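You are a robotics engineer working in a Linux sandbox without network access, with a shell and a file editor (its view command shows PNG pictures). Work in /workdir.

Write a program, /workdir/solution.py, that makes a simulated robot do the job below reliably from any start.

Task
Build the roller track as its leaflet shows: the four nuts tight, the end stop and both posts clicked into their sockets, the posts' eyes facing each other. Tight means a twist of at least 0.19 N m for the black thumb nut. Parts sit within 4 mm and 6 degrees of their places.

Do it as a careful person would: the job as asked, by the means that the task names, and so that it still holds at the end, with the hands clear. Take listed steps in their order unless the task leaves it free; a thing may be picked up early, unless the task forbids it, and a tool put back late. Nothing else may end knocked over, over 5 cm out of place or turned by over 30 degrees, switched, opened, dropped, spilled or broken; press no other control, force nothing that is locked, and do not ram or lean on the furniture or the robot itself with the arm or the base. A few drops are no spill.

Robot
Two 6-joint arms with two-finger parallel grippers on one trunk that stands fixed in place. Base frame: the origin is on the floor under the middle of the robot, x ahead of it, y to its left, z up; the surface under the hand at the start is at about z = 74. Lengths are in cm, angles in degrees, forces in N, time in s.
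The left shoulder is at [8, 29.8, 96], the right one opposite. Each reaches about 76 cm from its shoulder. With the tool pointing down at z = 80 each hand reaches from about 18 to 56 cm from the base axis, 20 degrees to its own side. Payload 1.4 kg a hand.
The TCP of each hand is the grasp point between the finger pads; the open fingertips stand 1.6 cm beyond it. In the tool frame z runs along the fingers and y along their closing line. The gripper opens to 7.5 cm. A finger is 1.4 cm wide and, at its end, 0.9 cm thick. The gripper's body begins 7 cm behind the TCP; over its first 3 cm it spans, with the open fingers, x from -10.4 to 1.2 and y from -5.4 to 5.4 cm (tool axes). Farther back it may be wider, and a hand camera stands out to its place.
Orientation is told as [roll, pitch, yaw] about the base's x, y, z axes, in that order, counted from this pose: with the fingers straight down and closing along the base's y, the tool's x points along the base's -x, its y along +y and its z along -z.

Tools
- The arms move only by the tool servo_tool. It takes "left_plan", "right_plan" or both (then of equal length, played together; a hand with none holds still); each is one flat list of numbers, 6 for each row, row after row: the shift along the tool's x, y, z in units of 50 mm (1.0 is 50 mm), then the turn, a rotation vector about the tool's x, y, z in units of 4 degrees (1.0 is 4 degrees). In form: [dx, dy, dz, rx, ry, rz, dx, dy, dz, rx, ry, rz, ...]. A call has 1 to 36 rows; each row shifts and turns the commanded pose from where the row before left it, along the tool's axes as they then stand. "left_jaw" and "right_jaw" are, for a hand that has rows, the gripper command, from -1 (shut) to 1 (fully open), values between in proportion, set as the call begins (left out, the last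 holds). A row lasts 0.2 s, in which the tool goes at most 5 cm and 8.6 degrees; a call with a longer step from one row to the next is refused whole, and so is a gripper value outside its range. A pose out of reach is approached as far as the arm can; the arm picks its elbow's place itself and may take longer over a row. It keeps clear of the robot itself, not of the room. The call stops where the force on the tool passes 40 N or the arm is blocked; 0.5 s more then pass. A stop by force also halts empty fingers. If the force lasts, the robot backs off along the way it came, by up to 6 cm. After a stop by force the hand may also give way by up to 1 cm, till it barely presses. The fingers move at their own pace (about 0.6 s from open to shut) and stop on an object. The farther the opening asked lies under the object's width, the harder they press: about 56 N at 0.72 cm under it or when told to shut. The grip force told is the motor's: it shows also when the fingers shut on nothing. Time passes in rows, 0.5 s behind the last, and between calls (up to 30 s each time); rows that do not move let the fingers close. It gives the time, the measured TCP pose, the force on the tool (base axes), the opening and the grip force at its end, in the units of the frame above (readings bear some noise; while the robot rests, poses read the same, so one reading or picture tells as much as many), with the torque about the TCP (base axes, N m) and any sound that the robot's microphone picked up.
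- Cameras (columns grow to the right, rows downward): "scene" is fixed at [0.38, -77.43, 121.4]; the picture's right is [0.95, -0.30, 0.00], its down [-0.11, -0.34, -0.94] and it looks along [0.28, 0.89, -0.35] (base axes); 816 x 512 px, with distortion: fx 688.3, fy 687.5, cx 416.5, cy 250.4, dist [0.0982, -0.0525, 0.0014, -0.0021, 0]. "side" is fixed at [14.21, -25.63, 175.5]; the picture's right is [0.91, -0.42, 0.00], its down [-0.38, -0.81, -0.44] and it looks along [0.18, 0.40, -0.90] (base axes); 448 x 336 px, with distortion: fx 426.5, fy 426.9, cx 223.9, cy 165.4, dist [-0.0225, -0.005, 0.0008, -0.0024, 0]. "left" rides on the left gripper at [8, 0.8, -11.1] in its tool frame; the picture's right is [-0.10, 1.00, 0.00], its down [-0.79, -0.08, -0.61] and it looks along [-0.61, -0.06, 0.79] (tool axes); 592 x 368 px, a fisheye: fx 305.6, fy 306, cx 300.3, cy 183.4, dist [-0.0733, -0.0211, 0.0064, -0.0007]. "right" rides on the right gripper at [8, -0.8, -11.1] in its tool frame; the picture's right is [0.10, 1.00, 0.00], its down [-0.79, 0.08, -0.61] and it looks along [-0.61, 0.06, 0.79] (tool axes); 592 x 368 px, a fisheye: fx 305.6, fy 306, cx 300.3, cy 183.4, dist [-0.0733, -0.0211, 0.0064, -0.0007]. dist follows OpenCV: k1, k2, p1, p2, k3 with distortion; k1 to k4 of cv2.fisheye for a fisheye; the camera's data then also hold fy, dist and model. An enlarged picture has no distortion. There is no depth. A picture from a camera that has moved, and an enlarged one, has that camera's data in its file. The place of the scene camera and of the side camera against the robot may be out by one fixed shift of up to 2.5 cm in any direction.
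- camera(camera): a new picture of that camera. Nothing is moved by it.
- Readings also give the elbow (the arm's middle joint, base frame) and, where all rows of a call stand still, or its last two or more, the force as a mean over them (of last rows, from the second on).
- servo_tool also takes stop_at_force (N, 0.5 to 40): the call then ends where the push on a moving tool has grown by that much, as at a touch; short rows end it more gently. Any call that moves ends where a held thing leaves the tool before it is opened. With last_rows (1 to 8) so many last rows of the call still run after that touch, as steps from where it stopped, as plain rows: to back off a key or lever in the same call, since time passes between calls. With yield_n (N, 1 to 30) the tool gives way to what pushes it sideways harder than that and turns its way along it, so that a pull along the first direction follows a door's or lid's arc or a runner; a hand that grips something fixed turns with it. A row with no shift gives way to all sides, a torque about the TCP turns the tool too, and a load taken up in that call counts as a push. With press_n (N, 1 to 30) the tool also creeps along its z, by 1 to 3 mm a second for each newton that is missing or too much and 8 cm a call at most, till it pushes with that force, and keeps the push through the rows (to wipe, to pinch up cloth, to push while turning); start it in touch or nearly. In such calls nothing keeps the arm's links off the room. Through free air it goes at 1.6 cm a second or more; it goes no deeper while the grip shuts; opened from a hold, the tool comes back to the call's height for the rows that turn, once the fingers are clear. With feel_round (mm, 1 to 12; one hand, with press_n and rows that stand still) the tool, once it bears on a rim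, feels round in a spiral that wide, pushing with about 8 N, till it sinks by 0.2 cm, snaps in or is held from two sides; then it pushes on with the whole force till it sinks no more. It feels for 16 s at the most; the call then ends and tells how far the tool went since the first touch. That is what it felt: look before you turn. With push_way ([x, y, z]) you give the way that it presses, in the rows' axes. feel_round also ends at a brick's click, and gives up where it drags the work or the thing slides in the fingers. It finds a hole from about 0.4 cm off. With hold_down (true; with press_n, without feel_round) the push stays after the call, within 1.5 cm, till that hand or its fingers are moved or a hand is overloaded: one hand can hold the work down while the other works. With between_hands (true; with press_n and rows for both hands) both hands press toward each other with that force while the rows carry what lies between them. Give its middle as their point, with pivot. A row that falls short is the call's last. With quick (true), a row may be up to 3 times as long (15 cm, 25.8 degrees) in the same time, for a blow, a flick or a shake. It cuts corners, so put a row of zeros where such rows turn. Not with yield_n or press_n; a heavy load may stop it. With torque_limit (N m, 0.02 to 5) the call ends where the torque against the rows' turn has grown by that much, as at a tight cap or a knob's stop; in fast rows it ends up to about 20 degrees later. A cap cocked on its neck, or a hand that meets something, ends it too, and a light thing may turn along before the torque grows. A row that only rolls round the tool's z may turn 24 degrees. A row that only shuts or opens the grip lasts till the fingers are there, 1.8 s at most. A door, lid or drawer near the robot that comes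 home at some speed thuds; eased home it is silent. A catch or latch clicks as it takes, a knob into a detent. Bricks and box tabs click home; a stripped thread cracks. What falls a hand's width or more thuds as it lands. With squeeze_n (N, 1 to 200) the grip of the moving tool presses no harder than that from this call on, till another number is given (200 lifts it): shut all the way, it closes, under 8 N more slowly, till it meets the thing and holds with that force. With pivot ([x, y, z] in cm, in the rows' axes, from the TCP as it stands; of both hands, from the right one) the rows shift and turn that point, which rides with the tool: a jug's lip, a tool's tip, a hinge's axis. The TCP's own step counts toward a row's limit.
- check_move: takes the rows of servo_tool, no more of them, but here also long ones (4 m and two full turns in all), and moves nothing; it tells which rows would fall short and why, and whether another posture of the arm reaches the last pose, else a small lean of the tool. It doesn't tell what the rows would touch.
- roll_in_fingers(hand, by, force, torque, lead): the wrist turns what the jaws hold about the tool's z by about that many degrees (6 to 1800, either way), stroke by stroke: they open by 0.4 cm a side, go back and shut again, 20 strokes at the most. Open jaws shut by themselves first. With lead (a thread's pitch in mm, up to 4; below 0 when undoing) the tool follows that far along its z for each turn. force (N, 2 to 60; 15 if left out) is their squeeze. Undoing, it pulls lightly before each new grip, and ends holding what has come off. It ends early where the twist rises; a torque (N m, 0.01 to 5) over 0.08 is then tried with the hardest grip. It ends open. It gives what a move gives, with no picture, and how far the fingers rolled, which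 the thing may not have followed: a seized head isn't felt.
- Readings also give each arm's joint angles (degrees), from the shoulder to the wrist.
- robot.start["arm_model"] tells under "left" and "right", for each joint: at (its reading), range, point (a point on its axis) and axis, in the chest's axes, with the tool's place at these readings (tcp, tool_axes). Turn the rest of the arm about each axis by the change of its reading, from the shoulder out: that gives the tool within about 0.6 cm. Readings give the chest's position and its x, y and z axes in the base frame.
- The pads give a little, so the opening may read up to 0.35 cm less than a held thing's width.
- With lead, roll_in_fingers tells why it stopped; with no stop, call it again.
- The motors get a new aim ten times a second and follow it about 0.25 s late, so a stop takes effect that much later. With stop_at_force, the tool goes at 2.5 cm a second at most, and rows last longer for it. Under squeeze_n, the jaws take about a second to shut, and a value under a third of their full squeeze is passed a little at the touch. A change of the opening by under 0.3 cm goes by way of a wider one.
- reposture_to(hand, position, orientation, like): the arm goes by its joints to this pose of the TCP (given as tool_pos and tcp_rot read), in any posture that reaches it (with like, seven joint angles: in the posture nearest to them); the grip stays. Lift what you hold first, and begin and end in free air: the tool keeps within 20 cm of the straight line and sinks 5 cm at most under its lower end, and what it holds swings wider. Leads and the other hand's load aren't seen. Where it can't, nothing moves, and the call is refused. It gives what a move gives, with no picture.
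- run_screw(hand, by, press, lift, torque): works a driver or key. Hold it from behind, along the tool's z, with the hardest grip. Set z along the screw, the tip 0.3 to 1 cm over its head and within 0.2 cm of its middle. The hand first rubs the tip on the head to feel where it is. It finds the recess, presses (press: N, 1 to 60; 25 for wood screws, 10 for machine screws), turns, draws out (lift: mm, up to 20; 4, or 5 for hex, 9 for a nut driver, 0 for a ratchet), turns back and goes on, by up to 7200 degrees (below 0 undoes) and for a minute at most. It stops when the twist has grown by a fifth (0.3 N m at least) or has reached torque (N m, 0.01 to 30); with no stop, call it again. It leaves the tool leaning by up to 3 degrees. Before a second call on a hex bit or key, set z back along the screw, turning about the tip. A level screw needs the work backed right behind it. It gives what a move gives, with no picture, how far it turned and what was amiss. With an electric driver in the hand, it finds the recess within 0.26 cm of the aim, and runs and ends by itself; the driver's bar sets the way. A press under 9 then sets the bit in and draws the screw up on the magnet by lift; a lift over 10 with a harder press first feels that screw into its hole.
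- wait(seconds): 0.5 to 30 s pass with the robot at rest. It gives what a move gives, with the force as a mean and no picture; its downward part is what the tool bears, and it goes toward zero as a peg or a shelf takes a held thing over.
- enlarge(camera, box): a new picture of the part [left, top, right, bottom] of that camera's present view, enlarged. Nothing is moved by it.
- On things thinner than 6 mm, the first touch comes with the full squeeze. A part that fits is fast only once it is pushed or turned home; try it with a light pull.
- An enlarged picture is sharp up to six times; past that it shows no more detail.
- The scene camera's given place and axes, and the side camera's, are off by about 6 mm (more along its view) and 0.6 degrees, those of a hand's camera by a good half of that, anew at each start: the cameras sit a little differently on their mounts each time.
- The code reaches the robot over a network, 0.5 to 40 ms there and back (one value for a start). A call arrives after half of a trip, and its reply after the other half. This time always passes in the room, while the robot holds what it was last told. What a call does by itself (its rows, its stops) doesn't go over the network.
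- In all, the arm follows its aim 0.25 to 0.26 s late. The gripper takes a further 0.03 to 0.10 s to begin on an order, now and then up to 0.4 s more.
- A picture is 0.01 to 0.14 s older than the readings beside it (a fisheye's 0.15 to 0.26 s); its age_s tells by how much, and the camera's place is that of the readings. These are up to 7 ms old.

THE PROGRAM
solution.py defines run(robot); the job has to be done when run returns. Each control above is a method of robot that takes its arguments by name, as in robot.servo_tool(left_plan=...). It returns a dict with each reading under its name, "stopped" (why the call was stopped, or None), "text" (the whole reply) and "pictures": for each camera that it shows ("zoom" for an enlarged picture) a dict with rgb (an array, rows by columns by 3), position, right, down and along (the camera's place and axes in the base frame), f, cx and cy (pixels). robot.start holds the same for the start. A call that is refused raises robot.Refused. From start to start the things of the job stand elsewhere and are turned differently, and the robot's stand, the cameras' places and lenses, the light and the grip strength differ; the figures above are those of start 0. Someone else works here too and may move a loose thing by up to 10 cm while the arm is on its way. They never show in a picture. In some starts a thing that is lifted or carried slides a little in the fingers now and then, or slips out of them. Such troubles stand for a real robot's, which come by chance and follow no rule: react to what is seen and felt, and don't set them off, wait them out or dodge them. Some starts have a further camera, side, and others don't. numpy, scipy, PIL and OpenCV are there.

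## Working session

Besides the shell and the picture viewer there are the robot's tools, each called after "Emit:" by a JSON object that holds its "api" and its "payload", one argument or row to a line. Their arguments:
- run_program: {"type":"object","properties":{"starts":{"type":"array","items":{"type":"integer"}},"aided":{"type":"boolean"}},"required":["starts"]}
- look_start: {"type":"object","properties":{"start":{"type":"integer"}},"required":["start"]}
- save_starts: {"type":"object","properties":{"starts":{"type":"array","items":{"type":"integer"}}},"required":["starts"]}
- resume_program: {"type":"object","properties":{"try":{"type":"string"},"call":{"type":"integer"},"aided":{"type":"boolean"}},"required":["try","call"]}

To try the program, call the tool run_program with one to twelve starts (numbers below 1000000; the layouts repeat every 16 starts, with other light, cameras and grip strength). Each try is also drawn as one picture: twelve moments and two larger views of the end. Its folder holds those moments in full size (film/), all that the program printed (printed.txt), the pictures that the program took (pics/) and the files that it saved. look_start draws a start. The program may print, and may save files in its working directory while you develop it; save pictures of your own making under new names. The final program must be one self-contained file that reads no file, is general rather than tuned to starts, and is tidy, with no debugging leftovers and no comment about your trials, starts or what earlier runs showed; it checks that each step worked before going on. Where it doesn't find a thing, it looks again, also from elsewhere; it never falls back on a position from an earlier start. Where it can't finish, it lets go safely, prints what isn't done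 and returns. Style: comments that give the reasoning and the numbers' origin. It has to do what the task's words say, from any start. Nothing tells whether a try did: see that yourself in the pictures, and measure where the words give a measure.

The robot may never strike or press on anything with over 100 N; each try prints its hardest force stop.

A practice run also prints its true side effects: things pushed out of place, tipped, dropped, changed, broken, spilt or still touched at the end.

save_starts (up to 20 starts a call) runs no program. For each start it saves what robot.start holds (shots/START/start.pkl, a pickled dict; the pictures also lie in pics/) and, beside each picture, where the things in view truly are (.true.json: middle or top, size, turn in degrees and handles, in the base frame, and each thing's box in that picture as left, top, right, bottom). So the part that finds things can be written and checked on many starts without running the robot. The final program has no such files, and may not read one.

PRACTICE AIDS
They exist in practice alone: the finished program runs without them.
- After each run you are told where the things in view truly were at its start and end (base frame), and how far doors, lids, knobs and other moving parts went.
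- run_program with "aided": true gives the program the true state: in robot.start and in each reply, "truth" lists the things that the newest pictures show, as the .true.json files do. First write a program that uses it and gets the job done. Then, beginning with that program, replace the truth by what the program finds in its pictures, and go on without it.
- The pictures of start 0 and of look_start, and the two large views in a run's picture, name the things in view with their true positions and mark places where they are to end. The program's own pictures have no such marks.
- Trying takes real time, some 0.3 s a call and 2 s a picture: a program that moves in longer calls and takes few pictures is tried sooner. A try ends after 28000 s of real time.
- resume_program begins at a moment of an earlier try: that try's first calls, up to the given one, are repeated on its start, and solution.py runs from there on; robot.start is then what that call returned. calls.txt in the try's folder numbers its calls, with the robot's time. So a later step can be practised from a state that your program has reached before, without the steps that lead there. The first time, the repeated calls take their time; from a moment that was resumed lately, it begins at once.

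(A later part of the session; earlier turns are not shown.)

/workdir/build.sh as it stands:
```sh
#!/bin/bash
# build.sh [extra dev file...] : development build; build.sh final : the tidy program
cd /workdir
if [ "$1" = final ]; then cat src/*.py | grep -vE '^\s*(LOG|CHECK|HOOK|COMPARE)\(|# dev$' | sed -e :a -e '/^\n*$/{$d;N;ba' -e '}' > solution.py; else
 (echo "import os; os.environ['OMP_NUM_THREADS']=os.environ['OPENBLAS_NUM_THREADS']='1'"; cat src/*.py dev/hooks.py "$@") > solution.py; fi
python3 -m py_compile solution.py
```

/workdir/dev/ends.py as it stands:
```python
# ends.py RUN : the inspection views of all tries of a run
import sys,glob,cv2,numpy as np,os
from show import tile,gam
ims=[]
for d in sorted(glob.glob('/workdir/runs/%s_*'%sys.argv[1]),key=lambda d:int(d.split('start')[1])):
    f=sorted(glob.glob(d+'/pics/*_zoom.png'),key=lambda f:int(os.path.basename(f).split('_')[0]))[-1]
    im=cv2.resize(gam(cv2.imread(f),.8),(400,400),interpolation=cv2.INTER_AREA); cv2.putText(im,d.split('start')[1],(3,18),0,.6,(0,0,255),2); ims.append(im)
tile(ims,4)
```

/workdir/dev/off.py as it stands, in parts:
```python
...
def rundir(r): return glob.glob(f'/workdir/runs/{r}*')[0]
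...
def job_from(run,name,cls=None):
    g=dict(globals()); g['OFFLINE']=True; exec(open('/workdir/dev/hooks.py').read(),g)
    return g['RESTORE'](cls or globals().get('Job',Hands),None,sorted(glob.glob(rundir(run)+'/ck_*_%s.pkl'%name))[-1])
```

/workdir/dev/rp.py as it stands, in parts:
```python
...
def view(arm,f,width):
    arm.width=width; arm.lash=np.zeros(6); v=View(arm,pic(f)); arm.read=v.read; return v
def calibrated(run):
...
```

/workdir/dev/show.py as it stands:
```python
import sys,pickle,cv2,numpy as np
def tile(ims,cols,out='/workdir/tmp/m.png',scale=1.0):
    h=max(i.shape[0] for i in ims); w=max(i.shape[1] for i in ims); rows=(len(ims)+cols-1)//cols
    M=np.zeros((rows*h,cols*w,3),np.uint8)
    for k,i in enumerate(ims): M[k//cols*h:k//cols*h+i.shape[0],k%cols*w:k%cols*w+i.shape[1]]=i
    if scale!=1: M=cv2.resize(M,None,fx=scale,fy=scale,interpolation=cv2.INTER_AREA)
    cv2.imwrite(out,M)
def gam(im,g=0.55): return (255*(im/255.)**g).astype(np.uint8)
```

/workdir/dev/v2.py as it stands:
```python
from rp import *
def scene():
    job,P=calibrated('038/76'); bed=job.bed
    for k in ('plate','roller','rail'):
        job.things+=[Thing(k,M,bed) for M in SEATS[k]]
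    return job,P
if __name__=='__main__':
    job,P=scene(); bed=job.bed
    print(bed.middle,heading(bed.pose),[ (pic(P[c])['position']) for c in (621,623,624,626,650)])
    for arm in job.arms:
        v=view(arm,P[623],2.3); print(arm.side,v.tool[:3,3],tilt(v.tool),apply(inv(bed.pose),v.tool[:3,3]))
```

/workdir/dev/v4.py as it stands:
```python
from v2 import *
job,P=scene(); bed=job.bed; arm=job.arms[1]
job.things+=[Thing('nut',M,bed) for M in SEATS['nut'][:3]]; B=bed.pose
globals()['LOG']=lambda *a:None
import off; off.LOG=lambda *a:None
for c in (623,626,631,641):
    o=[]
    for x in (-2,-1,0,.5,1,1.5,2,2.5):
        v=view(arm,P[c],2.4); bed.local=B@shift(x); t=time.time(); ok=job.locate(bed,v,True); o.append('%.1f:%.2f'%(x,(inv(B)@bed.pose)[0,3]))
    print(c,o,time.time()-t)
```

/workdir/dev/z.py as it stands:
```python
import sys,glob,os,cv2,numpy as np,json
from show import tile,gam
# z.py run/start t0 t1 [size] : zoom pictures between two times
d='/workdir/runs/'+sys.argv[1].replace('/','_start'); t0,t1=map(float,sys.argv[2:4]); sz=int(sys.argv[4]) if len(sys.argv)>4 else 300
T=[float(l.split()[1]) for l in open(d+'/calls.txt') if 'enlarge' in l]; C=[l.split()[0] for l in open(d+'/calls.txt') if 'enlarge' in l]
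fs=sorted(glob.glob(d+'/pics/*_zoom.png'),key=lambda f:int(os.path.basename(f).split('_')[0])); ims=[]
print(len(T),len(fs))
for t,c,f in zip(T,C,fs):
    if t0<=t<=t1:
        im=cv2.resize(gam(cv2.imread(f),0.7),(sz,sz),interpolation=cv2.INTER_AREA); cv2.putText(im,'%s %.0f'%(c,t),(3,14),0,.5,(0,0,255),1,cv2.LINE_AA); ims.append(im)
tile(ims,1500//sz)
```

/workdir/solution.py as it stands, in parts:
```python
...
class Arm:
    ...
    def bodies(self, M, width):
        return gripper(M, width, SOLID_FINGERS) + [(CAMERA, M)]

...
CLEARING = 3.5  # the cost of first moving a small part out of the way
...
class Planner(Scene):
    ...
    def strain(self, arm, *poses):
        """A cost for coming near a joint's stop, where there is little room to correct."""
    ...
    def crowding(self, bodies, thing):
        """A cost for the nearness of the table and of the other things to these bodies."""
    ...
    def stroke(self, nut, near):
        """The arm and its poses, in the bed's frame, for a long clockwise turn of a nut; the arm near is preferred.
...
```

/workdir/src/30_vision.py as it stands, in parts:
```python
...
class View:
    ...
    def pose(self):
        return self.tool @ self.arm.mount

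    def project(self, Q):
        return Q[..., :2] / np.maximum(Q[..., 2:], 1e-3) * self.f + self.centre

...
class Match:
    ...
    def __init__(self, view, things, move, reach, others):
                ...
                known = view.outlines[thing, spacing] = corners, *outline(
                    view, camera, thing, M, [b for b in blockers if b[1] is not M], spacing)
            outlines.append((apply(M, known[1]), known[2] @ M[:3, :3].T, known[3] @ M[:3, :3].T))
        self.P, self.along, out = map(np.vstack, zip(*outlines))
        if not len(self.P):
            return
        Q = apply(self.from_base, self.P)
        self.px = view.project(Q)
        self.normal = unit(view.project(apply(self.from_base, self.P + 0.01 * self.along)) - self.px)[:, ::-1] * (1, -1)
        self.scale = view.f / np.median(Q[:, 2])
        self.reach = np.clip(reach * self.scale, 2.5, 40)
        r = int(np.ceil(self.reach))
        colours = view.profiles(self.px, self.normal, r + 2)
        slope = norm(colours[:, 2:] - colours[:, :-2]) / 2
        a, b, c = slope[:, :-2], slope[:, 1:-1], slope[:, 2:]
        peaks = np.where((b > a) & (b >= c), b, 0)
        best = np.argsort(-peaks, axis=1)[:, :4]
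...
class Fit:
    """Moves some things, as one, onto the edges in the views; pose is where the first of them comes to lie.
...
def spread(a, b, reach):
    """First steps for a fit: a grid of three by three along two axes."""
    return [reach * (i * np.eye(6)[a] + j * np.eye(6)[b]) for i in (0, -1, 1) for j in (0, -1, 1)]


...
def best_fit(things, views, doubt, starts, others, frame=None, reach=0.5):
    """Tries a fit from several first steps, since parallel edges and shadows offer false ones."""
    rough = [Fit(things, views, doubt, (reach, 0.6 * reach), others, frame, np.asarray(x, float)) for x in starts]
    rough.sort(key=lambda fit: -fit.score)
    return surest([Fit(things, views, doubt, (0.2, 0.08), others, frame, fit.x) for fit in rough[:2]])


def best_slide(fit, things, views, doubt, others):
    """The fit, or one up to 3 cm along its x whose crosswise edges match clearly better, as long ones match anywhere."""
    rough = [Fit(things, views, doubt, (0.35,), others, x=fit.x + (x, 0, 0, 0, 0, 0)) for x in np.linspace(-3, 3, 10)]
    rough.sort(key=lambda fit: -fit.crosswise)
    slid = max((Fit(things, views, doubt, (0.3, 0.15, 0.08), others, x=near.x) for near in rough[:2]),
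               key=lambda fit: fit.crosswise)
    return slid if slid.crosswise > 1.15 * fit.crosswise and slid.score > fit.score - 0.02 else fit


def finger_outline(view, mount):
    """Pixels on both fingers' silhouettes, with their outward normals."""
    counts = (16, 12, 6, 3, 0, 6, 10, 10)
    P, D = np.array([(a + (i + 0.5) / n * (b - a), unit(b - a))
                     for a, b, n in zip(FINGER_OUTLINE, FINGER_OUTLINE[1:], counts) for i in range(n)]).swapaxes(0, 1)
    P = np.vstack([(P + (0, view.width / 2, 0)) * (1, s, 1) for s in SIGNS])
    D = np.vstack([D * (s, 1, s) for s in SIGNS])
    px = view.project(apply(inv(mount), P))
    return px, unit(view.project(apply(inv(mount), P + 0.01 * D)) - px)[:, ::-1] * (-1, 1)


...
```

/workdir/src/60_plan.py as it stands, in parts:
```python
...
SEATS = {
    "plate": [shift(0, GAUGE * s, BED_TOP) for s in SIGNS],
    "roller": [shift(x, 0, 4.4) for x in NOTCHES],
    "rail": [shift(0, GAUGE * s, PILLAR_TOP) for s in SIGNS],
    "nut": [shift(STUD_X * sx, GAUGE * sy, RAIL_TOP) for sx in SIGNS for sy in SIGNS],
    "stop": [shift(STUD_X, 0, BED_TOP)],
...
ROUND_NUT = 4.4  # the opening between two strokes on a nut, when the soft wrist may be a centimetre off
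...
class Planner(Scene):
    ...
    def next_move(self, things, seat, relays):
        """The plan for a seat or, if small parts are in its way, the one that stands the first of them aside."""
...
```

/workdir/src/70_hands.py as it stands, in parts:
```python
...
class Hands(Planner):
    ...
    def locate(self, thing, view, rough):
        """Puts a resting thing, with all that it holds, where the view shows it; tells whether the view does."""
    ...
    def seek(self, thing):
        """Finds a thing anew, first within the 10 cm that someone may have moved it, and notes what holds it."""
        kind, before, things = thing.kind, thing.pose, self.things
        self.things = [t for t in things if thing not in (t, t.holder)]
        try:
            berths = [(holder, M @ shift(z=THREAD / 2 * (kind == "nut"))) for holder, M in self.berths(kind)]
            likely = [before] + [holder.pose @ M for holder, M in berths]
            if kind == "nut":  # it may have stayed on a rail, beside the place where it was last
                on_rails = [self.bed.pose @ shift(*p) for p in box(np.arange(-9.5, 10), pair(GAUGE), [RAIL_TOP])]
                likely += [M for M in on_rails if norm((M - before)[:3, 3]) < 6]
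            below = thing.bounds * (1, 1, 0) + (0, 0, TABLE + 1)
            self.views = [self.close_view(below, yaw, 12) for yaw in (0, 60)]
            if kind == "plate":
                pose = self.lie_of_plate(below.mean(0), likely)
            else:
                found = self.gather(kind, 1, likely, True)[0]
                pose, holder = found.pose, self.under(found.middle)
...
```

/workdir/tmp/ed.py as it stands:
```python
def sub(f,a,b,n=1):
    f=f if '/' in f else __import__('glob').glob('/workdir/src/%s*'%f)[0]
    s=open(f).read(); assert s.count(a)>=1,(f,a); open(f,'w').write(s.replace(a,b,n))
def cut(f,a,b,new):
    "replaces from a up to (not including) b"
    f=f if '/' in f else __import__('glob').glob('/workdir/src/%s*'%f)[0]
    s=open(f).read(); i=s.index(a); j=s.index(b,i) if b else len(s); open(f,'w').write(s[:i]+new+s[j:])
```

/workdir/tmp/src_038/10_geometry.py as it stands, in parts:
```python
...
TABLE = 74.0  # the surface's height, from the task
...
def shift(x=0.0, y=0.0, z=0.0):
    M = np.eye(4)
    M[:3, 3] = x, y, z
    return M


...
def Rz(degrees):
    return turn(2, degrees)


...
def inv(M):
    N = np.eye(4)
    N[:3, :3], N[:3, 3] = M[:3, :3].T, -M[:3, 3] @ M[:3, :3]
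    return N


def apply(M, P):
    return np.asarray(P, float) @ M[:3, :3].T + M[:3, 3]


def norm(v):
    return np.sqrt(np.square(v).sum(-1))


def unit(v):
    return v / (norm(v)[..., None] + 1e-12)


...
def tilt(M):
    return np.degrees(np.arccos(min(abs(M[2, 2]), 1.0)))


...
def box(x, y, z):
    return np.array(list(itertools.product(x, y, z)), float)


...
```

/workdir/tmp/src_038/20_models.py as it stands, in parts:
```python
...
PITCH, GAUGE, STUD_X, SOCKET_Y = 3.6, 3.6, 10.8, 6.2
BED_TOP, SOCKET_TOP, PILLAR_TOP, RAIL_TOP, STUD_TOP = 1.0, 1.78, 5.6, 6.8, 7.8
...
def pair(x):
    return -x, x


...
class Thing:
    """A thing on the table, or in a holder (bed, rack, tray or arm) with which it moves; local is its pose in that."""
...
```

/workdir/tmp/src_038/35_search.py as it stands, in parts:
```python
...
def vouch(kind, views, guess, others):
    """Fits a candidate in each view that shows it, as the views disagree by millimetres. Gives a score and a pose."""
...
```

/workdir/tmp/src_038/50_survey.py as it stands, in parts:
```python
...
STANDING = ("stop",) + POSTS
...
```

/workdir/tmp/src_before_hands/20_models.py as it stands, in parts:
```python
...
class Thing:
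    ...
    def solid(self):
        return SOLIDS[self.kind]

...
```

```bash
cd /workdir/dev; cat > v7.py <<'E'
from v2 import *
job,P=scene(); bed=job.bed; arm=job.arms[1]
job.things+=[Thing('nut',M,bed) for M in SEATS['nut'][:3]]
group=[bed]+[t for t in job.things if t.holder is bed]
doubt=np.array([1,1,.6,.7,.7,.6*np.degrees(1/bed.solid.radius)])*.7
for c in map(int,sys.argv[1:]):
    v=view(arm,P[c],2.4); f=best_fit(group,[v],doubt,spread(0,1,.8),job.things); o=[]
    for x in np.linspace(-3,3.6,12):
        r=Fit(group,[v],doubt,(.35,),job.things,x=np.r_[x,f.x[1:]]); g=Fit(group,[v],doubt,(.3,.15,.08),job.things,x=r.x)
        print(c,'%.1f rough %.2f %.2f fine %.2f sc %.2f cw %.2f n %d'%(x,r.x[0],r.crosswise,g.x[0],g.score,g.crosswise,g.count))
E
python3 v7.py 623 626 > ../tmp/a.txt & python3 v7.py 631 641; wait; cat ../tmp/a.txt
```

```text
631 -3.0 rough -3.02 0.21 fine -3.16 sc 0.54 cw 0.29 n 1626
631 -2.4 rough -2.37 0.09 fine -2.50 sc 0.54 cw 0.16 n 1559
631 -1.8 rough -1.60 0.11 fine -1.66 sc 0.58 cw 0.13 n 1406
631 -1.2 rough -0.75 0.18 fine -0.68 sc 0.76 cw 0.54 n 1285
631 -0.6 rough -0.65 0.46 fine -0.68 sc 0.76 cw 0.54 n 1285
631 0.0 rough -0.20 0.05 fine -0.29 sc 0.64 cw 0.12 n 1245
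631 0.6 rough 0.53 0.23 fine 0.46 sc 0.69 cw 0.29 n 1134
631 1.2 rough 1.26 0.12 fine 1.24 sc 0.64 cw 0.16 n 1049
631 1.8 rough 1.74 0.13 fine 1.63 sc 0.67 cw 0.21 n 976
631 2.4 rough 2.15 0.09 fine 1.90 sc 0.66 cw 0.19 n 922
631 3.0 rough 2.96 0.23 fine 2.92 sc 0.73 cw 0.32 n 750
631 3.6 rough 3.56 0.15 fine 3.55 sc 0.70 cw 0.21 n 686
641 -3.0 rough -2.89 0.22 fine -2.98 sc 0.54 cw 0.30 n 1634
641 -2.4 rough -2.27 0.09 fine -2.33 sc 0.54 cw 0.16 n 1556
641 -1.8 rough -1.81 0.05 fine -2.01 sc 0.55 cw 0.13 n 1508
641 -1.2 rough -1.05 0.07 fine -1.08 sc 0.60 cw 0.10 n 1349
641 -0.6 rough -0.48 0.42 fine -0.49 sc 0.76 cw 0.54 n 1269
641 0.0 rough -0.27 0.11 fine -0.49 sc 0.76 cw 0.54 n 1269
641 0.6 rough 0.73 0.24 fine 0.65 sc 0.70 cw 0.31 n 1115
641 1.2 rough 1.34 0.12 fine 1.35 sc 0.65 cw 0.16 n 1040
641 1.8 rough 1.63 0.13 fine 1.48 sc 0.65 cw 0.16 n 1040
641 2.4 rough 2.14 0.11 fine 2.09 sc 0.67 cw 0.19 n 901
641 3.0 rough 3.12 0.22 fine 3.10 sc 0.74 cw 0.32 n 723
641 3.6 rough 3.14 0.27 fine 3.10 sc 0.74 cw 0.32 n 723
623 -3.0 rough -2.85 0.10 fine -2.93 sc 0.50 cw 0.15 n 1332
623 -2.4 rough -2.23 0.07 fine -2.15 sc 0.54 cw 0.14 n 1207
623 -1.8 rough -1.52 0.12 fine -1.54 sc 0.58 cw 0.15 n 1128
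623 -1.2 rough -0.96 0.10 fine -0.96 sc 0.60 cw 0.14 n 1078
623 -0.6 rough -0.43 0.46 fine -0.50 sc 0.77 cw 0.53 n 1000
623 0.0 rough -0.42 0.34 fine -0.50 sc 0.77 cw 0.53 n 1000
623 0.6 rough 0.81 0.19 fine 0.69 sc 0.72 cw 0.24 n 781
623 1.2 rough 1.49 0.13 fine 1.45 sc 0.71 cw 0.19 n 689
623 1.8 rough 1.74 0.10 fine 1.58 sc 0.70 cw 0.16 n 682
623 2.4 rough 2.09 0.12 fine 1.87 sc 0.72 cw 0.22 n 639
623 3.0 rough 3.02 0.16 fine 3.14 sc 0.70 cw 0.24 n 566
623 3.6 rough 3.52 0.16 fine 3.71 sc 0.75 cw 0.29 n 486
626 -3.0 rough -2.56 0.10 fine -2.12 sc 0.31 cw 0.16 n 1731
626 -2.4 rough -2.00 0.10 fine -1.33 sc 0.38 cw 0.15 n 1587
626 -1.8 rough -1.39 0.11 fine -0.56 sc 0.61 cw 0.54 n 1295
626 -1.2 rough -1.05 0.15 fine -0.54 sc 0.73 cw 0.53 n 1296
626 -0.6 rough -0.39 0.12 fine 0.16 sc 0.35 cw 0.15 n 1369
626 0.0 rough -0.07 0.18 fine -0.01 sc 0.23 cw 0.25 n 1337
626 0.6 rough 0.64 0.13 fine 0.69 sc 0.22 cw 0.18 n 1263
626 1.2 rough 1.11 0.10 fine 1.09 sc 0.24 cw 0.16 n 1018
626 1.8 rough 1.82 0.08 fine 2.14 sc 0.20 cw 0.16 n 984
626 2.4 rough 2.18 0.21 fine 2.28 sc 0.23 cw 0.29 n 926
626 3.0 rough 2.95 0.16 fine 3.10 sc 0.19 cw 0.17 n 833
626 3.6 rough 3.35 0.15 fine 3.09 sc 0.18 cw 0.18 n 820
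```

```bash
cd /workdir; PYTHONPATH=tmp python3 - <<'E'
from ed import *
cut('30','def best_slide(','def finger_outline(','''def best_slide(fit, things, views, doubt, others):
    """The fit or, if its crosswise edges do not match, a better one within 3 cm of the expected place along x.

    Long edges match wherever a thing slides along them. Crosswise ones score some 0.55 in place, and 0.3 by chance.
    """
    if fit.crosswise > 0.42:
        return fit
    rough = [Fit(things, views, doubt, (0.35,), others, x=np.r_[x, fit.x[1:]]) for x in np.linspace(-3, 3, 13)]
    rough.sort(key=lambda near: -near.crosswise)
    slid = max((Fit(things, views, doubt, (0.3, 0.15, 0.08), others, x=near.x) for near in rough[:3]),
               key=lambda near: near.crosswise)
    return slid if slid.crosswise > max(1.2 * fit.crosswise, 0.36) and slid.score > fit.score - 0.02 else fit


''')
sub('30','''        self.normal = unit(view.project(apply(self.from_base, self.P + 0.01 * self.along)) - self.px)[:, ::-1] * (1, -1)''',
'''        ahead = view.project(apply(self.from_base, self.P + 0.01 * self.along))
        self.normal = unit(ahead - self.px)[:, ::-1] * (1, -1)''')
E
cd dev; cat > v8.py <<'E'
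from v2 import *
job,P=scene(); bed=job.bed
job.things+=[Thing('nut',M,bed) for M in SEATS['nut'][:3]]
old=job_from('032_start60','nut11')
for t in old.things:
    if t.kind in('leaflet','panel','box') or t.kind in STANDING: job.things.append(t)
job.leaflet,job.area=old.leaflet,old.area
print(list(P)[-60:])
ks=[c for c in P if c>650][:2]; job.views=[view(min(job.arms,key=lambda a:norm(bed.pose[:3,3]+(-4,10,0)-a.base)),P[c],7.5) for c in ks]
before=bed.pose@shift(-10.8,-GAUGE,RAIL_TOP)
likely=[M for M in [bed.pose@shift(*p) for p in box(np.arange(-9.5,10),pair(GAUGE),[RAIL_TOP])] if norm((M-before)[:3,3])<6]
for M in likely:
    s,N=vouch('nut',job.views,M,job.things); print((inv(bed.pose)@M)[:3,3],s,(inv(bed.pose)@N)[:3,3])
s,N=max((vouch('nut',job.views,M,job.things) for M in likely),key=first)
nut=Thing('nut',N); job.things.append(nut); t=time.time(); p=job.next_move([nut],SEATS['nut'][3],0)
print(p.cost,p.arm.side,p.grasp and (tilt(p.grasp.pick),p.grasp.roll,p.grasp.opening),p.goal[:3,3],p.seat,time.time()-t)
E
python3 v4.py > ../tmp/a.txt 2>&1 & python3 v8.py; wait; cat ../tmp/a.txt
```

```text
[518, 520, 521, 528, 529, 531, 532, 536, 607, 610, 612, 621, 623, 624, 626, 627, 631, 632, 637, 638, 641, 642, 644, 645, 650, 656, 658, 661, 664, 667, 670, 673, 676, 678, 680, 682, 684, 686, 688, 690, 692, 695, 698, 700, 702, 704, 706, 708, 710, 712, 714, 716, 718, 720, 722, 725, 728, 730, 732, 734]
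[-9.5 -3.6  6.8] 0.04184341173030211 [-9.46 -3.44  6.8 ]
[-8.5 -3.6  6.8] 0.6325376754776132 [-7.98 -3.53  6.81]
[-7.5 -3.6  6.8] 0.6112387331576881 [-7.98 -3.53  6.8 ]
[-6.5 -3.6  6.8] 0.06369723893059989 [-6.52 -3.41  6.8 ]
[-5.5 -3.6  6.8] 0.029554791111073744 [-5.58 -3.3   6.8 ]
1.680966195571559 left (0.0, 0, 3.8) [45.5 10.5 74. ] None 2.0518620014190674
623 ['-2.0:-0.50', '-1.0:-0.50', '0.0:-0.51', '0.5:-0.50', '1.0:-0.50', '1.5:-0.50', '2.0:-0.49', '2.5:-0.49'] 2.336317300796509
626 ['-2.0:-0.54', '-1.0:-0.54', '0.0:0.00', '0.5:-0.54', '1.0:-0.54', '1.5:-0.54', '2.0:-0.54', '2.5:-0.54'] 2.9850189685821533
631 ['-2.0:-0.68', '-1.0:-0.68', '0.0:-0.68', '0.5:-0.68', '1.0:-0.68', '1.5:-0.67', '2.0:-0.67', '2.5:-0.67'] 3.0386993885040283
641 ['-2.0:-0.49', '-1.0:-0.49', '0.0:-0.49', '0.5:-0.49', '1.0:-0.49', '1.5:-0.49', '2.0:-0.49', '2.5:-0.49'] 2.726961135864258
```

```bash
cd /workdir; PYTHONPATH=tmp python3 - <<'E'
from ed import *
sub('70','box(np.arange(-9.5, 10), pair(GAUGE), [RAIL_TOP])','box(np.arange(-9.6, 10, 0.8), pair(GAUGE), [RAIL_TOP])')
E
./build.sh final; awk 'length>120{print FILENAME": "FNR}' solution.py; python3 dev/lint.py 2>&1 | grep -v "unused local" | head; grep -n "def come_round" -A62 solution.py
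```

```text
solution.py: 1980
unused globals {'run'}
never read set()
never set set()
[]
2360:    def come_round(self, nut, arm, poses):
2361-        """Puts the open fingers round a nut on its stud. Returns the joint angles of a stroke and of the way back.
2362-
2363-        A stroke sinks a little more than the thread's 0.1 cm a turn, to keep the nut on it. The way back is higher,
2364-        so that the fingertips surely pass over the rail.
2365-        """
2366-        self.go(arm, self.bed.pose @ poses[0] @ shift(z=-2.5), width=ROUND_NUT)
2367-        self.locate(self.bed, arm.look(nut.bounds, 4), True)
2368-        arm.slide(shift(z=0.15) @ self.bed.pose @ poses[0])
2369-        return [[arm.inverse(shift(z=z) @ self.bed.pose @ M) for z, M in zip(np.linspace(*heights, len(poses)), poses)]
2370-                for heights in ((0.15, 0), (0.3, 0.5))]
2371-
2372-    def twist_home(self, arm, path):
2373-        """Twists a snug nut in steps that add under 0.1 N m each, as the pads give. Tells whether it got TIGHT."""
2374-        for a, b in zip(path[:7], path[1:]):
2375-            for share in (1 / 3, 2 / 3, 1):
2376-                earlier = arm.torque[2]
2377-                arm.play([a + (b - a) * share], 1)
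2378-                if (earlier + arm.torque[2]) / 2 >= TIGHT:
2379-                    return True
2380-        return False
2381-
2382-    def tighten(self, nut, arm, poses):
2383-        """Runs a nut down in strokes of the wrist and twists it tight. A hand that has strayed comes to it anew."""
2384-        in_place = snug = tight = False
2385-        for _ in range(8 + 400 // len(poses)):  # the thread takes six turns; this allows nine
2386-            if not in_place:
2387-                path, back = self.come_round(nut, arm, poses)
2388-            arm.jaws(0, 5, squeeze_n=50 if snug else 22)  # at 22 N the fingers ride over the nut's corners near TIGHT
2389-            gripped = arm.width > 1.9
2390-            if not gripped and not in_place:
2391-                raise Astray(nut, "is not on its stud")
2392-            if gripped and snug:
2393-                tight, snug = self.twist_home(arm, path), arm.torque[2] > TIGHT / 2
2394-            elif gripped:
2395-                snug = not arm.play(path[1:], 1, torque_limit=0.22)
2396-            arm.jaws(ROUND_NUT)
2397-            arm.restart()
2398-            if tight:
2399-                nut.local = shift(*nut.local[:2, 3], RAIL_TOP)
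2400-                return arm.back_off(3)
2401-            if gripped:
2402-                done = np.argmin([abs(q[5] - arm.q[5]) for q in path])
2403-                arm.play(back[done:0:-1] + path[:1], 2)
2404-            in_place = gripped and norm((arm.forward(path[0]) - arm.pose)[:3, 3]) < 1.2  # or else a finger has caught
2405-            if in_place:
2406-                arm.rebase()
2407-                if abs(arm.q - path[0]).max() > 0.5:
2408-                    arm.play(path[:1], 2)
2409-            else:
2410-                arm.back_off(3)
2411-        raise Trouble("the nut does not get tight")
2412-
2413-
2414-# ---------------------------------------------------------------------------------------------------------------- job
2415-
2416-MOVES, FAILURES = 16, 5  # for one seat; drags, relays and parts in the way can take half of these moves
2417-
2418-
2419-class Job(Hands):
2420-    """The order of the work, and what is done when a step goes wrong."""
2421-
2422-    def carry_out(self, plan):
```

```bash
cd /workdir; sed -n 1980p solution.py; PYTHONPATH=tmp python3 - <<'E'
from ed import *
s=open('/workdir/src/60_plan.py').read()
E
```

```text
                free = self.strain(arm, M, M @ shift(z=-3)) < 1 and self.crowding(arm.bodies(M, ROUND_NUT - 0.2), nut) < CLEARING
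```

```bash
cd /workdir; PYTHONPATH=tmp python3 - <<'E'
from ed import *
sub('60','''                free = self.strain(arm, M, M @ shift(z=-3)) < 1 and self.crowding(arm.bodies(M, ROUND_NUT - 0.2), nut) < CLEARING
''','''                free = (self.strain(arm, M, M @ shift(z=-3)) < 1
                        and self.crowding(arm.bodies(M, ROUND_NUT - 0.2), nut) < CLEARING)
''')
E
./build.sh final; awk 'length>120{print FILENAME": "FNR}' solution.py; cd dev; cat > v9.py <<'E'
from off import *
import off
for r in sys.argv[1:]:
    job=job_from(r,'nut12') if glob.glob(rundir(r)+'/ck_*_nut12.pkl') else None
    if not job: continue
    o=[]
    for nut in [t for t in job.things if t.kind=='nut' and t.holder is job.bed]:
        for w in (3.8,4.4):
            globals()['ROUND_NUT']=w
            try: a,p=job.stroke(nut,job.arms[0]); o.append('%s%d'%(a.side[0],len(p)))
            except Trouble: o.append('NONE')
        o.append('|')
    print(r,*o,flush=True)
E
ls ../runs/032_start60/ck_*; timeout 100 python3 v9.py 032_start6{0,1,2,3,4} > ../tmp/a.txt 2>&1 & timeout 100 python3 v9.py 032_start6{5,6,7,8,9} 032_start7{1,2}; wait; cat ../tmp/a.txt
```

```text
../runs/032_start60/ck_1156.70_nut10.pkl
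../runs/032_start60/ck_127.00_survey.pkl
../runs/032_start60/ck_1431.70_nut11.pkl
../runs/032_start60/ck_167.50_plate0.pkl
../runs/032_start60/ck_1753.40_nut12.pkl
../runs/032_start60/ck_1809.50_stop13.pkl
../runs/032_start60/ck_1871.20_reflector14.pkl
../runs/032_start60/ck_1937.60_trouble.pkl
../runs/032_start60/ck_2007.80_sender15.pkl
../runs/032_start60/ck_203.00_plate1.pkl
../runs/032_start60/ck_246.40_roller2.pkl
../runs/032_start60/ck_305.20_roller3.pkl
../runs/032_start60/ck_351.90_roller4.pkl
../runs/032_start60/ck_406.40_roller5.pkl
../runs/032_start60/ck_448.80_roller6.pkl
../runs/032_start60/ck_462.60_trouble.pkl
../runs/032_start60/ck_526.40_rail7.pkl
../runs/032_start60/ck_579.30_rail8.pkl
../runs/032_start60/ck_879.90_nut9.pkl
032_start65 l24 l24 | l24 l24 | l24 l24 | l24 l24 |
032_start66 l24 l24 | l24 l24 | l24 l24 | l24 l24 |
032_start67 l24 l24 | l24 l24 | l24 l24 | l24 l24 |
032_start68 l24 l24 | l24 l24 | l24 l24 | l24 l24 |
032_start69 l24 l24 | l24 l24 | l24 l24 | l24 l24 |
032_start71 l24 l24 | l24 l24 | l24 l24 | l24 l24 |
032_start72 l24 l24 | l24 l24 | l9 l9 | l24 l24 |
032_start60 l24 l24 | l24 l24 | l24 l24 | l24 l24 |
032_start61 l24 l24 | l24 l24 | l24 l24 | l23 l23 |
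032_start63 l24 l24 | l24 l24 | l24 l24 | l24 l24 |
032_start64 l24 l24 | l24 l24 | l24 l24 | l24 l24 |
```

Emit:
{"api": "run_program", "payload": {
  "starts": [85,86]
}}

```text
start 85: the program ran to its end; ended at 2024 s after 934 calls; force stops 0; side effects: none; picture: runs/040_start85/film.png
truly, at the start (base frame, cm): track bed middle [43.3, 34.0, 77.9], turned -81.0 degrees; notched side plate middle [56.8, 24.9, 77.1], turned -93.0 degrees; guide rail middle [59.7, 0.3, 74.6], turned -74.0 degrees; notched side plate middle [62.0, 24.6, 77.1], turned -93.0 degrees; guide rail middle [68.0, 13.3, 74.6], turned 97.0 degrees; track roller middle [39.3, 6.4, 76.0], turned -90.0 degrees; track roller middle [39.3, 2.8, 76.0], turned -90.0 degrees; track roller middle [39.3, -0.8, 76.0], turned -90.0 degrees; track roller middle [39.3, -4.4, 76.0], turned -90.0 degrees; track roller middle [39.3, -8.0, 76.0], turned -90.0 degrees; black thumb nut middle [34.1, 13.2, 74.7], turned 100.0 degrees; black thumb nut middle [50.5, -14.1, 74.7], turned -140.0 degrees; black thumb nut middle [40.3, 12.3, 74.7], turned 126.0 degrees; black thumb nut middle [31.7, 5.0, 74.7], turned 135.0 degrees; light sender middle [48.5, -8.9, 78.2], turned -15.0 degrees; reflector post middle [67.1, -7.9, 78.2], turned -155.0 degrees
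truly, at the end (base frame, cm): track bed middle [43.3, 34.0, 77.9], turned -81.0 degrees; notched side plate middle [46.9, 34.5, 77.3], turned 99.0 degrees; guide rail middle [46.8, 34.5, 80.2], turned -81.0 degrees; notched side plate middle [39.7, 33.5, 77.3], turned 99.0 degrees; guide rail middle [39.7, 33.4, 80.2], turned 99.0 degrees; track roller middle [42.1, 41.1, 78.4], turned -81.0 degrees; track roller middle [42.7, 37.5, 78.4], turned -81.0 degrees; track roller middle [43.2, 34.0, 78.4], turned -82.0 degrees; track roller middle [43.7, 30.5, 78.4], turned -81.0 degrees; track roller middle [44.3, 26.9, 78.4], turned -81.0 degrees; black thumb nut middle [48.5, 23.9, 81.5], turned -64.0 degrees; black thumb nut middle [38.2, 44.2, 81.5], turned -131.0 degrees; black thumb nut middle [45.3, 45.2, 81.5], turned -39.0 degrees; black thumb nut middle [41.4, 22.8, 81.5], turned -178.0 degrees; light sender middle [37.2, 33.1, 79.2], turned -81.0 degrees; reflector post middle [49.4, 34.9, 79.2], turned -81.0 degrees
All parts are put in.

start 86: the program ran to its end; ended at 1998 s after 909 calls; force stops 0; side effects: none; picture: runs/040_start86/film.png
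truly, at the start (base frame, cm): track bed middle [34.1, 14.6, 77.9], turned -90.0 degrees; notched side plate middle [49.3, 18.8, 77.1], turned -100.0 degrees; guide rail middle [52.4, -9.0, 74.6], turned -90.0 degrees; notched side plate middle [54.4, 17.8, 77.1], turned -100.0 degrees; guide rail middle [58.1, -9.3, 74.6], turned -89.0 degrees; track roller middle [29.3, -3.7, 76.0], turned -97.0 degrees; track roller middle [28.9, -7.2, 76.0], turned -97.0 degrees; track roller middle [28.5, -10.8, 76.0], turned -97.0 degrees; track roller middle [28.0, -14.4, 76.0], turned -97.0 degrees; track roller middle [27.6, -18.0, 76.0], turned -97.0 degrees; black thumb nut middle [50.4, -24.7, 74.7], turned -98.0 degrees; black thumb nut middle [48.1, -2.0, 74.7], turned 89.0 degrees; black thumb nut middle [39.9, -5.0, 74.7], turned -18.0 degrees; black thumb nut middle [40.7, -25.6, 74.7], turned -154.0 degrees; light sender middle [40.4, -13.6, 78.2], turned 154.0 degrees; reflector post middle [42.2, -18.8, 78.2], turned 72.0 degrees
truly, at the end (base frame, cm): track bed middle [34.1, 14.6, 77.9], turned -91.0 degrees; notched side plate middle [37.7, 14.6, 77.3], turned 89.0 degrees; guide rail middle [37.7, 14.6, 80.2], turned -91.0 degrees; notched side plate middle [30.5, 14.6, 77.3], turned 89.0 degrees; guide rail middle [30.5, 14.6, 80.2], turned -91.0 degrees; track roller middle [34.1, 21.8, 78.4], turned -90.0 degrees; track roller middle [34.1, 18.2, 78.4], turned -90.0 degrees; track roller middle [34.1, 14.6, 78.4], turned -90.0 degrees; track roller middle [34.0, 11.0, 78.4], turned -91.0 degrees; track roller middle [33.9, 7.4, 78.4], turned 90.0 degrees; black thumb nut middle [30.6, 25.5, 81.5], turned 119.0 degrees; black thumb nut middle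 [30.4, 3.9, 81.5], turned 151.0 degrees; black thumb nut middle [37.6, 3.8, 81.5], turned 172.0 degrees; black thumb nut middle [37.8, 25.4, 81.5], turned 69.0 degrees; light sender middle [28.0, 14.7, 79.2], turned -91.0 degrees; reflector post middle [40.3, 14.6, 79.2], turned -91.0 degrees
Trouble while putting in a rail: the rail does not show where it was
Trouble while putting in a rail: the rail does not show where it was
Trouble while putting in a rail: the rail does not show where it was
All parts are put in.
```

```bash
cd /workdir; ls -la --time-style=full-iso runs/040_start85 runs/040_start86 | cut -c30-; ls -d runs/039* ; ls -la --time-style=full-iso runs/040_start85/pics | sed -n '4p;100p;200p;$p'; uptime; ps aux --sort=-%cpu | head -5 | cut -c1-200
```

```text
 4096 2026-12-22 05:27:29.956674888 +0000 .
 4096 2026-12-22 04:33:47.068544698 +0000 ..
21021 1970-01-01 00:00:00.000000000 +0000 calls.txt
 4096 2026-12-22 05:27:29.748674880 +0000 film
16011 1970-01-01 00:00:00.000000000 +0000 film.png
20480 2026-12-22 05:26:24.006122853 +0000 pics
   22 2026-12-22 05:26:25.232672273 +0000 printed.txt
38518 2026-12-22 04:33:47.078996492 +0000 solution.py



 4096 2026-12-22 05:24:49.264668397 +0000 .
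 4096 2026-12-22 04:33:47.068544698 +0000 ..
20442 1970-01-01 00:00:00.000000000 +0000 calls.txt
 4096 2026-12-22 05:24:49.048668388 +0000 film
62200 1970-01-01 00:00:00.000000000 +0000 film.png
20480 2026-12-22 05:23:40.072364265 +0000 pics
  229 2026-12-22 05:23:42.800665712 +0000 printed.txt
38518 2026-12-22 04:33:46.326300782 +0000 solution.py
-rw-r--r-- 1 agent agent    272 1970-01-01 00:00:00.000000000 +0000 000_left.json
-rw-r--r-- 1 agent agent    194 1970-01-01 00:00:00.000000000 +0000 128_zoom.json
-rw-r--r-- 1 agent agent    201 1970-01-01 00:00:00.000000000 +0000 249_zoom.json
-rw-r--r-- 1 agent agent 434877 1970-01-01 00:00:00.000000000 +0000 994_zoom.png
 05:28:02 up 13:08,  0 users,  load average: 0.04, 0.14, 0.16
USER       PID %CPU %MEM    VSZ   RSS TTY      STAT START   TIME COMMAND
root         1  0.8  0.3  69672 14400 ?        S<Ll Dec21   6:38 /process_api --firecracker-init --addr 0.0.0.0:2024 --max-ws-buffer-size 32768 --block-local-connections --log-vsock-port 5002 --contro
root     10477  0.4  0.0      0     0 ?        I    04:19   0:17 [kdamond.0]
root      9702  0.0  0.0      0     0 ?        I    03:26   0:02 [kworker/1:1-virtio_vsock]ls: cannot access 'runs/039*': No such file or directory
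```

```bash
cd /workdir/dev; cp ../solution.py ../tmp/solution_040.py; cp -r ../src ../tmp/src_040; python3 ends.py 040; cp ../tmp/m.png ../tmp/m1.png; python3 z.py 040/86 430 620 250
```

```text
250 250
```

View /workdir/tmp/m1.png

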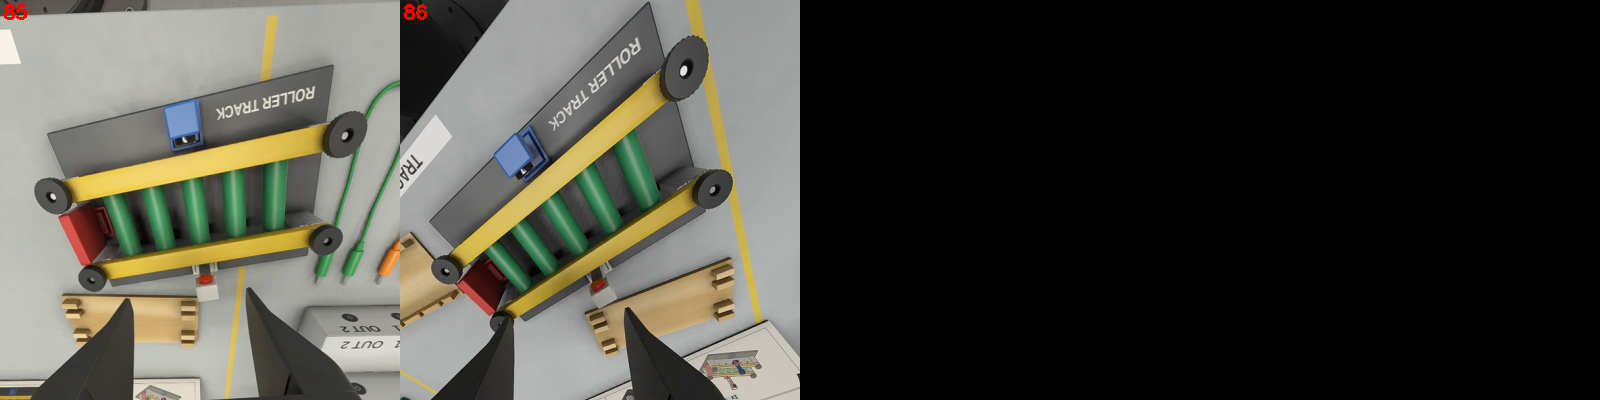

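View /workdir/tmp/m.png

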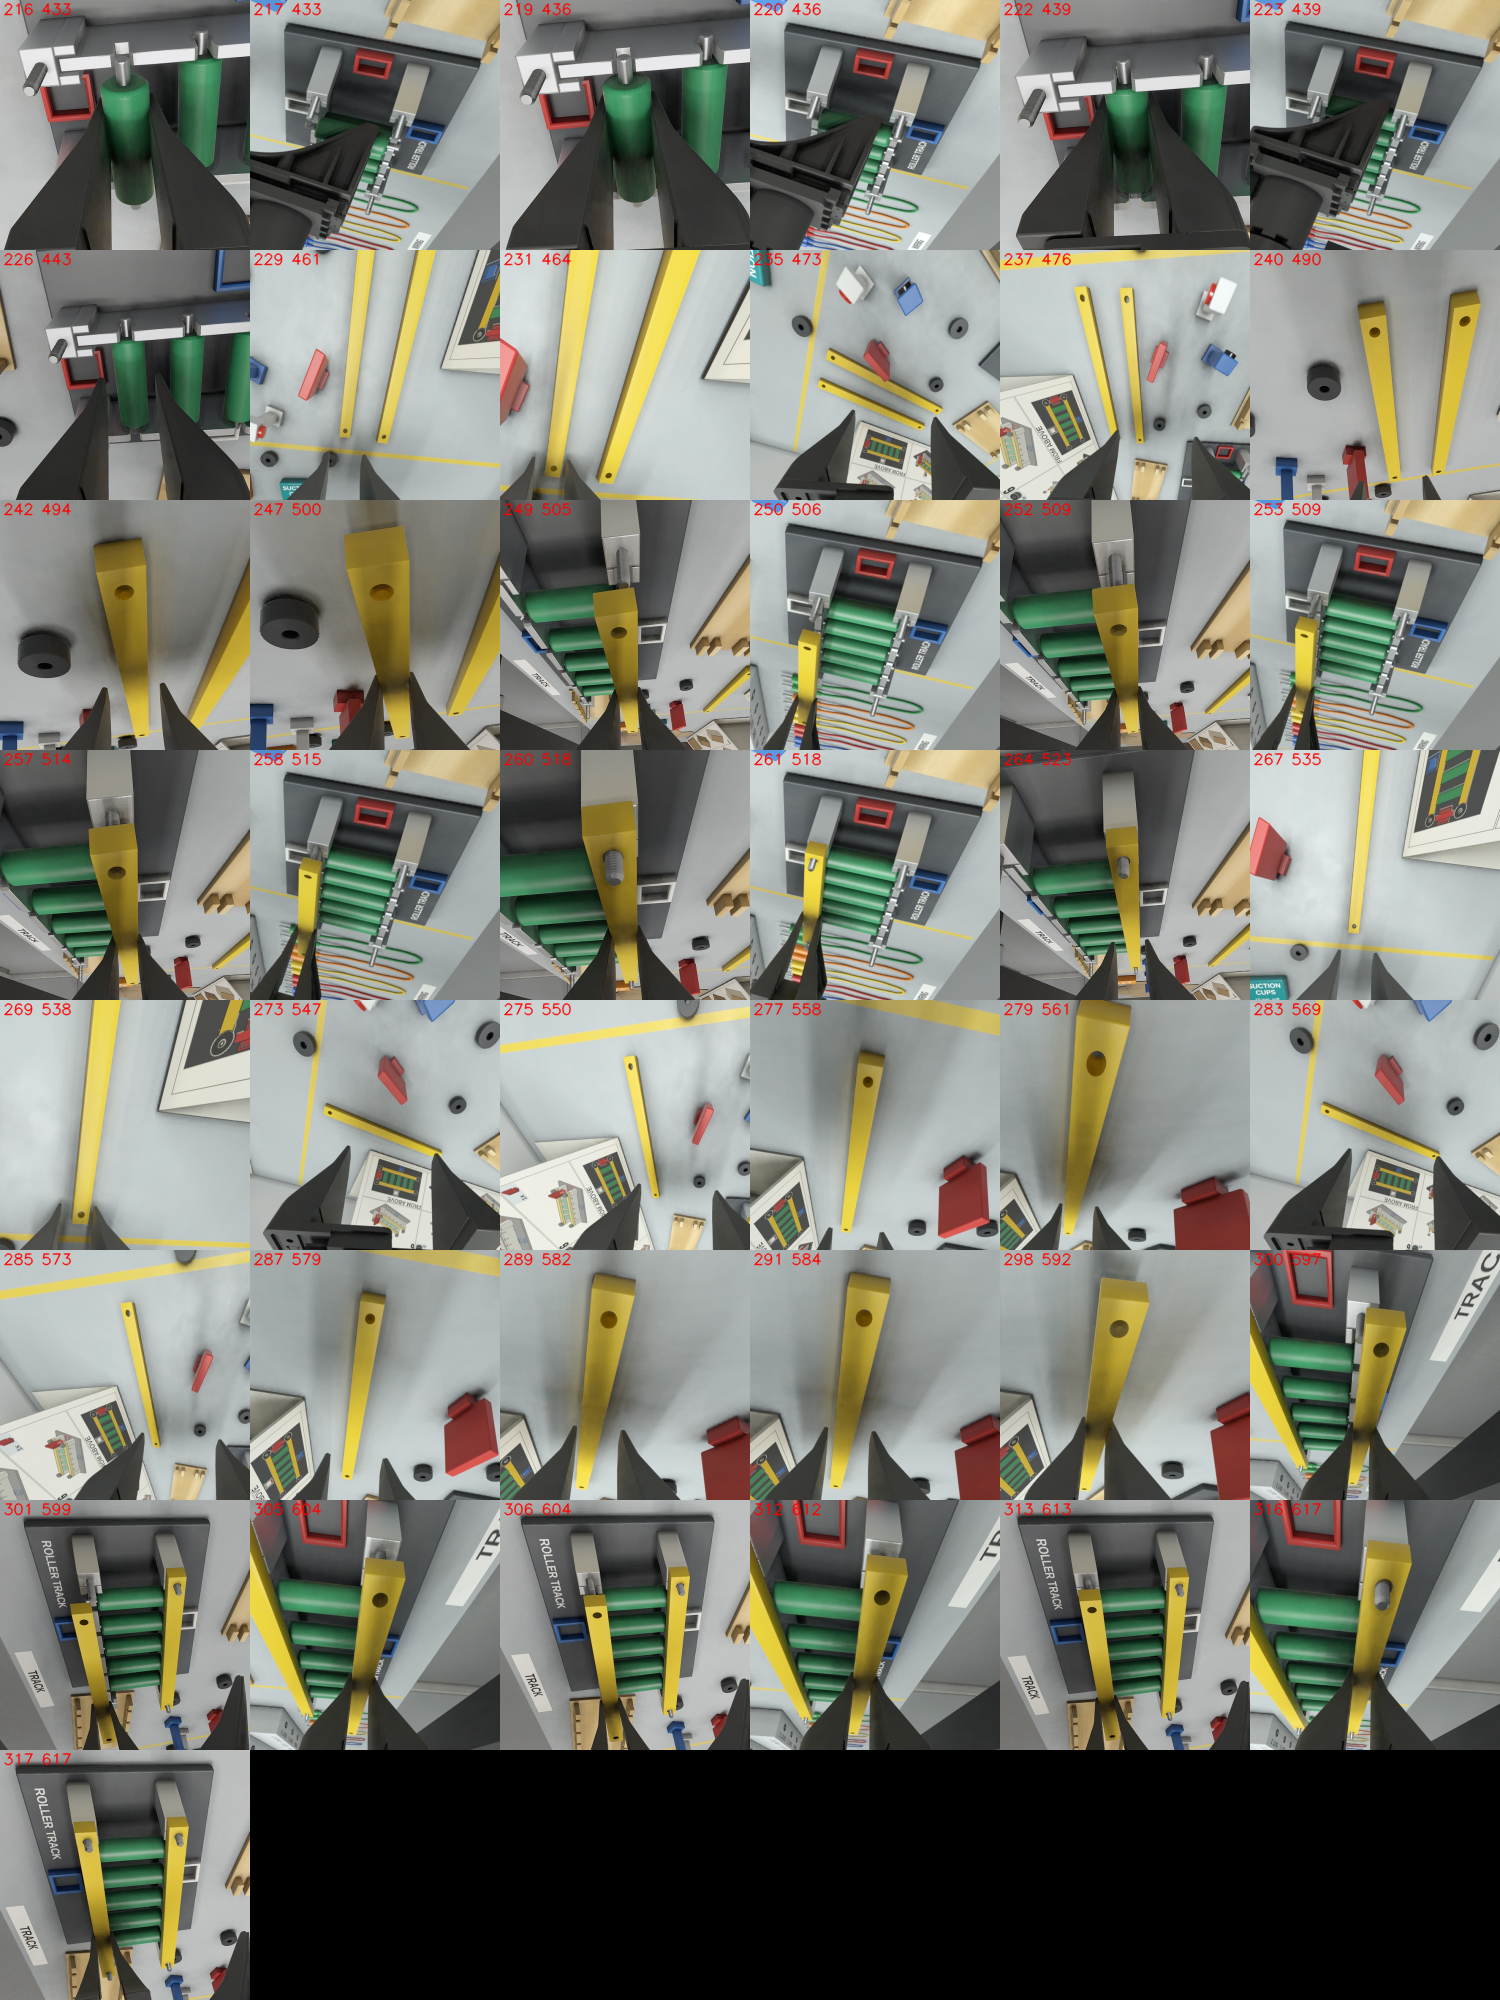

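Emit:
{"api": "save_starts", "payload": {
  "starts": [86]
}}

```text
shots/86: start.pkl, pics/000_scene.true.json, pics/000_right.true.json, pics/000_left.true.json, pics/000_side.true.json
```

```bash
cd /workdir/dev; cat > v10.py <<'E'
from rp import *
job,P=calibrated('040/86')
R=[Thing('rail',shift(52.4,-9,TABLE)@Rz(-90)),Thing('rail',shift(58.1,-9.3,TABLE)@Rz(-89))]; job.things+=R
for rail,a,b in((R[0],229,231),(R[1],267,269),(R[1],277,279),(R[1],287,289)):
    if a==267: job.things.remove(R[0])
    arm=job.arms[0] if a<270 else job.arms[1]
    for arm in job.arms:
        M=rail.local; v=view(arm,P[a],3.0); print(arm.side,a,job.locate(rail,v,True)); N=rail.local
        v=view(arm,P[b],3.0); print(' fine',job.locate(rail,v,False)); rail.local=N; print(' rough',job.locate(rail,v,True)); rail.local=M
    hsv=cv2.cvtColor((cv2.GaussianBlur(v.rgb,(0,0),.8).astype(np.float32)+4)/v.white.astype(np.float32),cv2.COLOR_RGB2HSV); m=(abs(hsv[...,0]-52)<14)&(hsv[...,1]>.25); print('sat',np.percentile(hsv[m][:,1],[10,25,50,75]),np.percentile(hsv[m][:,0],[10,50,90]))
E
timeout 200 python3 v10.py 2>&1 | grep -v calib
```

```text
locate rail [0. 0. 0. 0. 0. 0.] 0.0 0
left 229 False
locate rail [0. 0. 0. 0. 0. 0.] 0.0 0
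 fine True
locate rail [0. 0. 0. 0. 0. 0.] 0.0 0
 rough False
locate rail [-0.2   0.51 -0.16  0.47  0.02  0.15] 0.8225377783226039 338
lengthwise -0.25 0.17156862745098067
right 229 True
locate rail [ 0.13 -0.11 -0.04  0.57 -0.03 -0.07] 0.6950933850382356 645
 fine True
locate rail [ 0.08 -0.1   0.05  2.25 -0.15 -0.07] 0.8099854042262458 645
 rough True
sat [0.59 0.64 0.71 0.75] [42.44 47.9  49.35]
locate rail [0. 0. 0. 0. 0. 0.] 0.0 0
left 267 False
locate rail [0. 0. 0. 0. 0. 0.] 0.0 0
 fine True
locate rail [0. 0. 0. 0. 0. 0.] 0.0 0
 rough False
locate rail [-0.17  0.83 -0.35  1.3   0.02 -0.37] 0.7224224555499257 308
right 267 True
locate rail [-0.   -0.28  0.38 -0.09 -0.    0.03] 0.7177642383066003 506
 fine True
locate rail [-0.02 -0.3   0.44 -0.48  0.03  0.02] 0.7338944547661412 506
 rough True
sat [0.51 0.63 0.68 0.73] [44.14 47.73 49.27]
locate rail [0. 0. 0. 0. 0. 0.] 0.0 0
left 277 False
locate rail [0. 0. 0. 0. 0. 0.] 0.0 0
 fine True
locate rail [0. 0. 0. 0. 0. 0.] 0.0 0
 rough False
locate rail [-0.02 -0.05 -0.04  0.01  0.64 -0.21] 0.9255502677607256 222
lengthwise 0.25 0.11568627450980529
right 277 True
locate rail [-0.04 -0.15 -0.08 -0.    0.17  0.09] 0.8893140468265462 302
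 fine True
locate rail [-0.04 -0.16 -0.07  0.    0.27  0.09] 0.8920316694215463 302
lengthwise 0.25 0.2960784313725462
 rough True
sat [0.47 0.72 0.78 0.81] [42.22 44.63 45.84]
locate rail [0. 0. 0. 0. 0. 0.] 0.0 0
left 287 False
locate rail [0. 0. 0. 0. 0. 0.] 0.0 0
 fine True
locate rail [0. 0. 0. 0. 0. 0.] 0.0 0
 rough False
locate rail [-0.05 -0.04 -0.02 -0.01  0.61 -0.14] 0.9319705507509675 228
right 287 True
locate rail [ 0.02 -0.15 -0.05 -0.    0.16 -0.  ] 0.9117782123705459 282
 fine True
locate rail [ 0.01 -0.15 -0.06 -0.02  0.24 -0.  ] 0.9146793883304475 282
 rough True
sat [0.37 0.71 0.78 0.81] [42.74 44.62 46.21]
```

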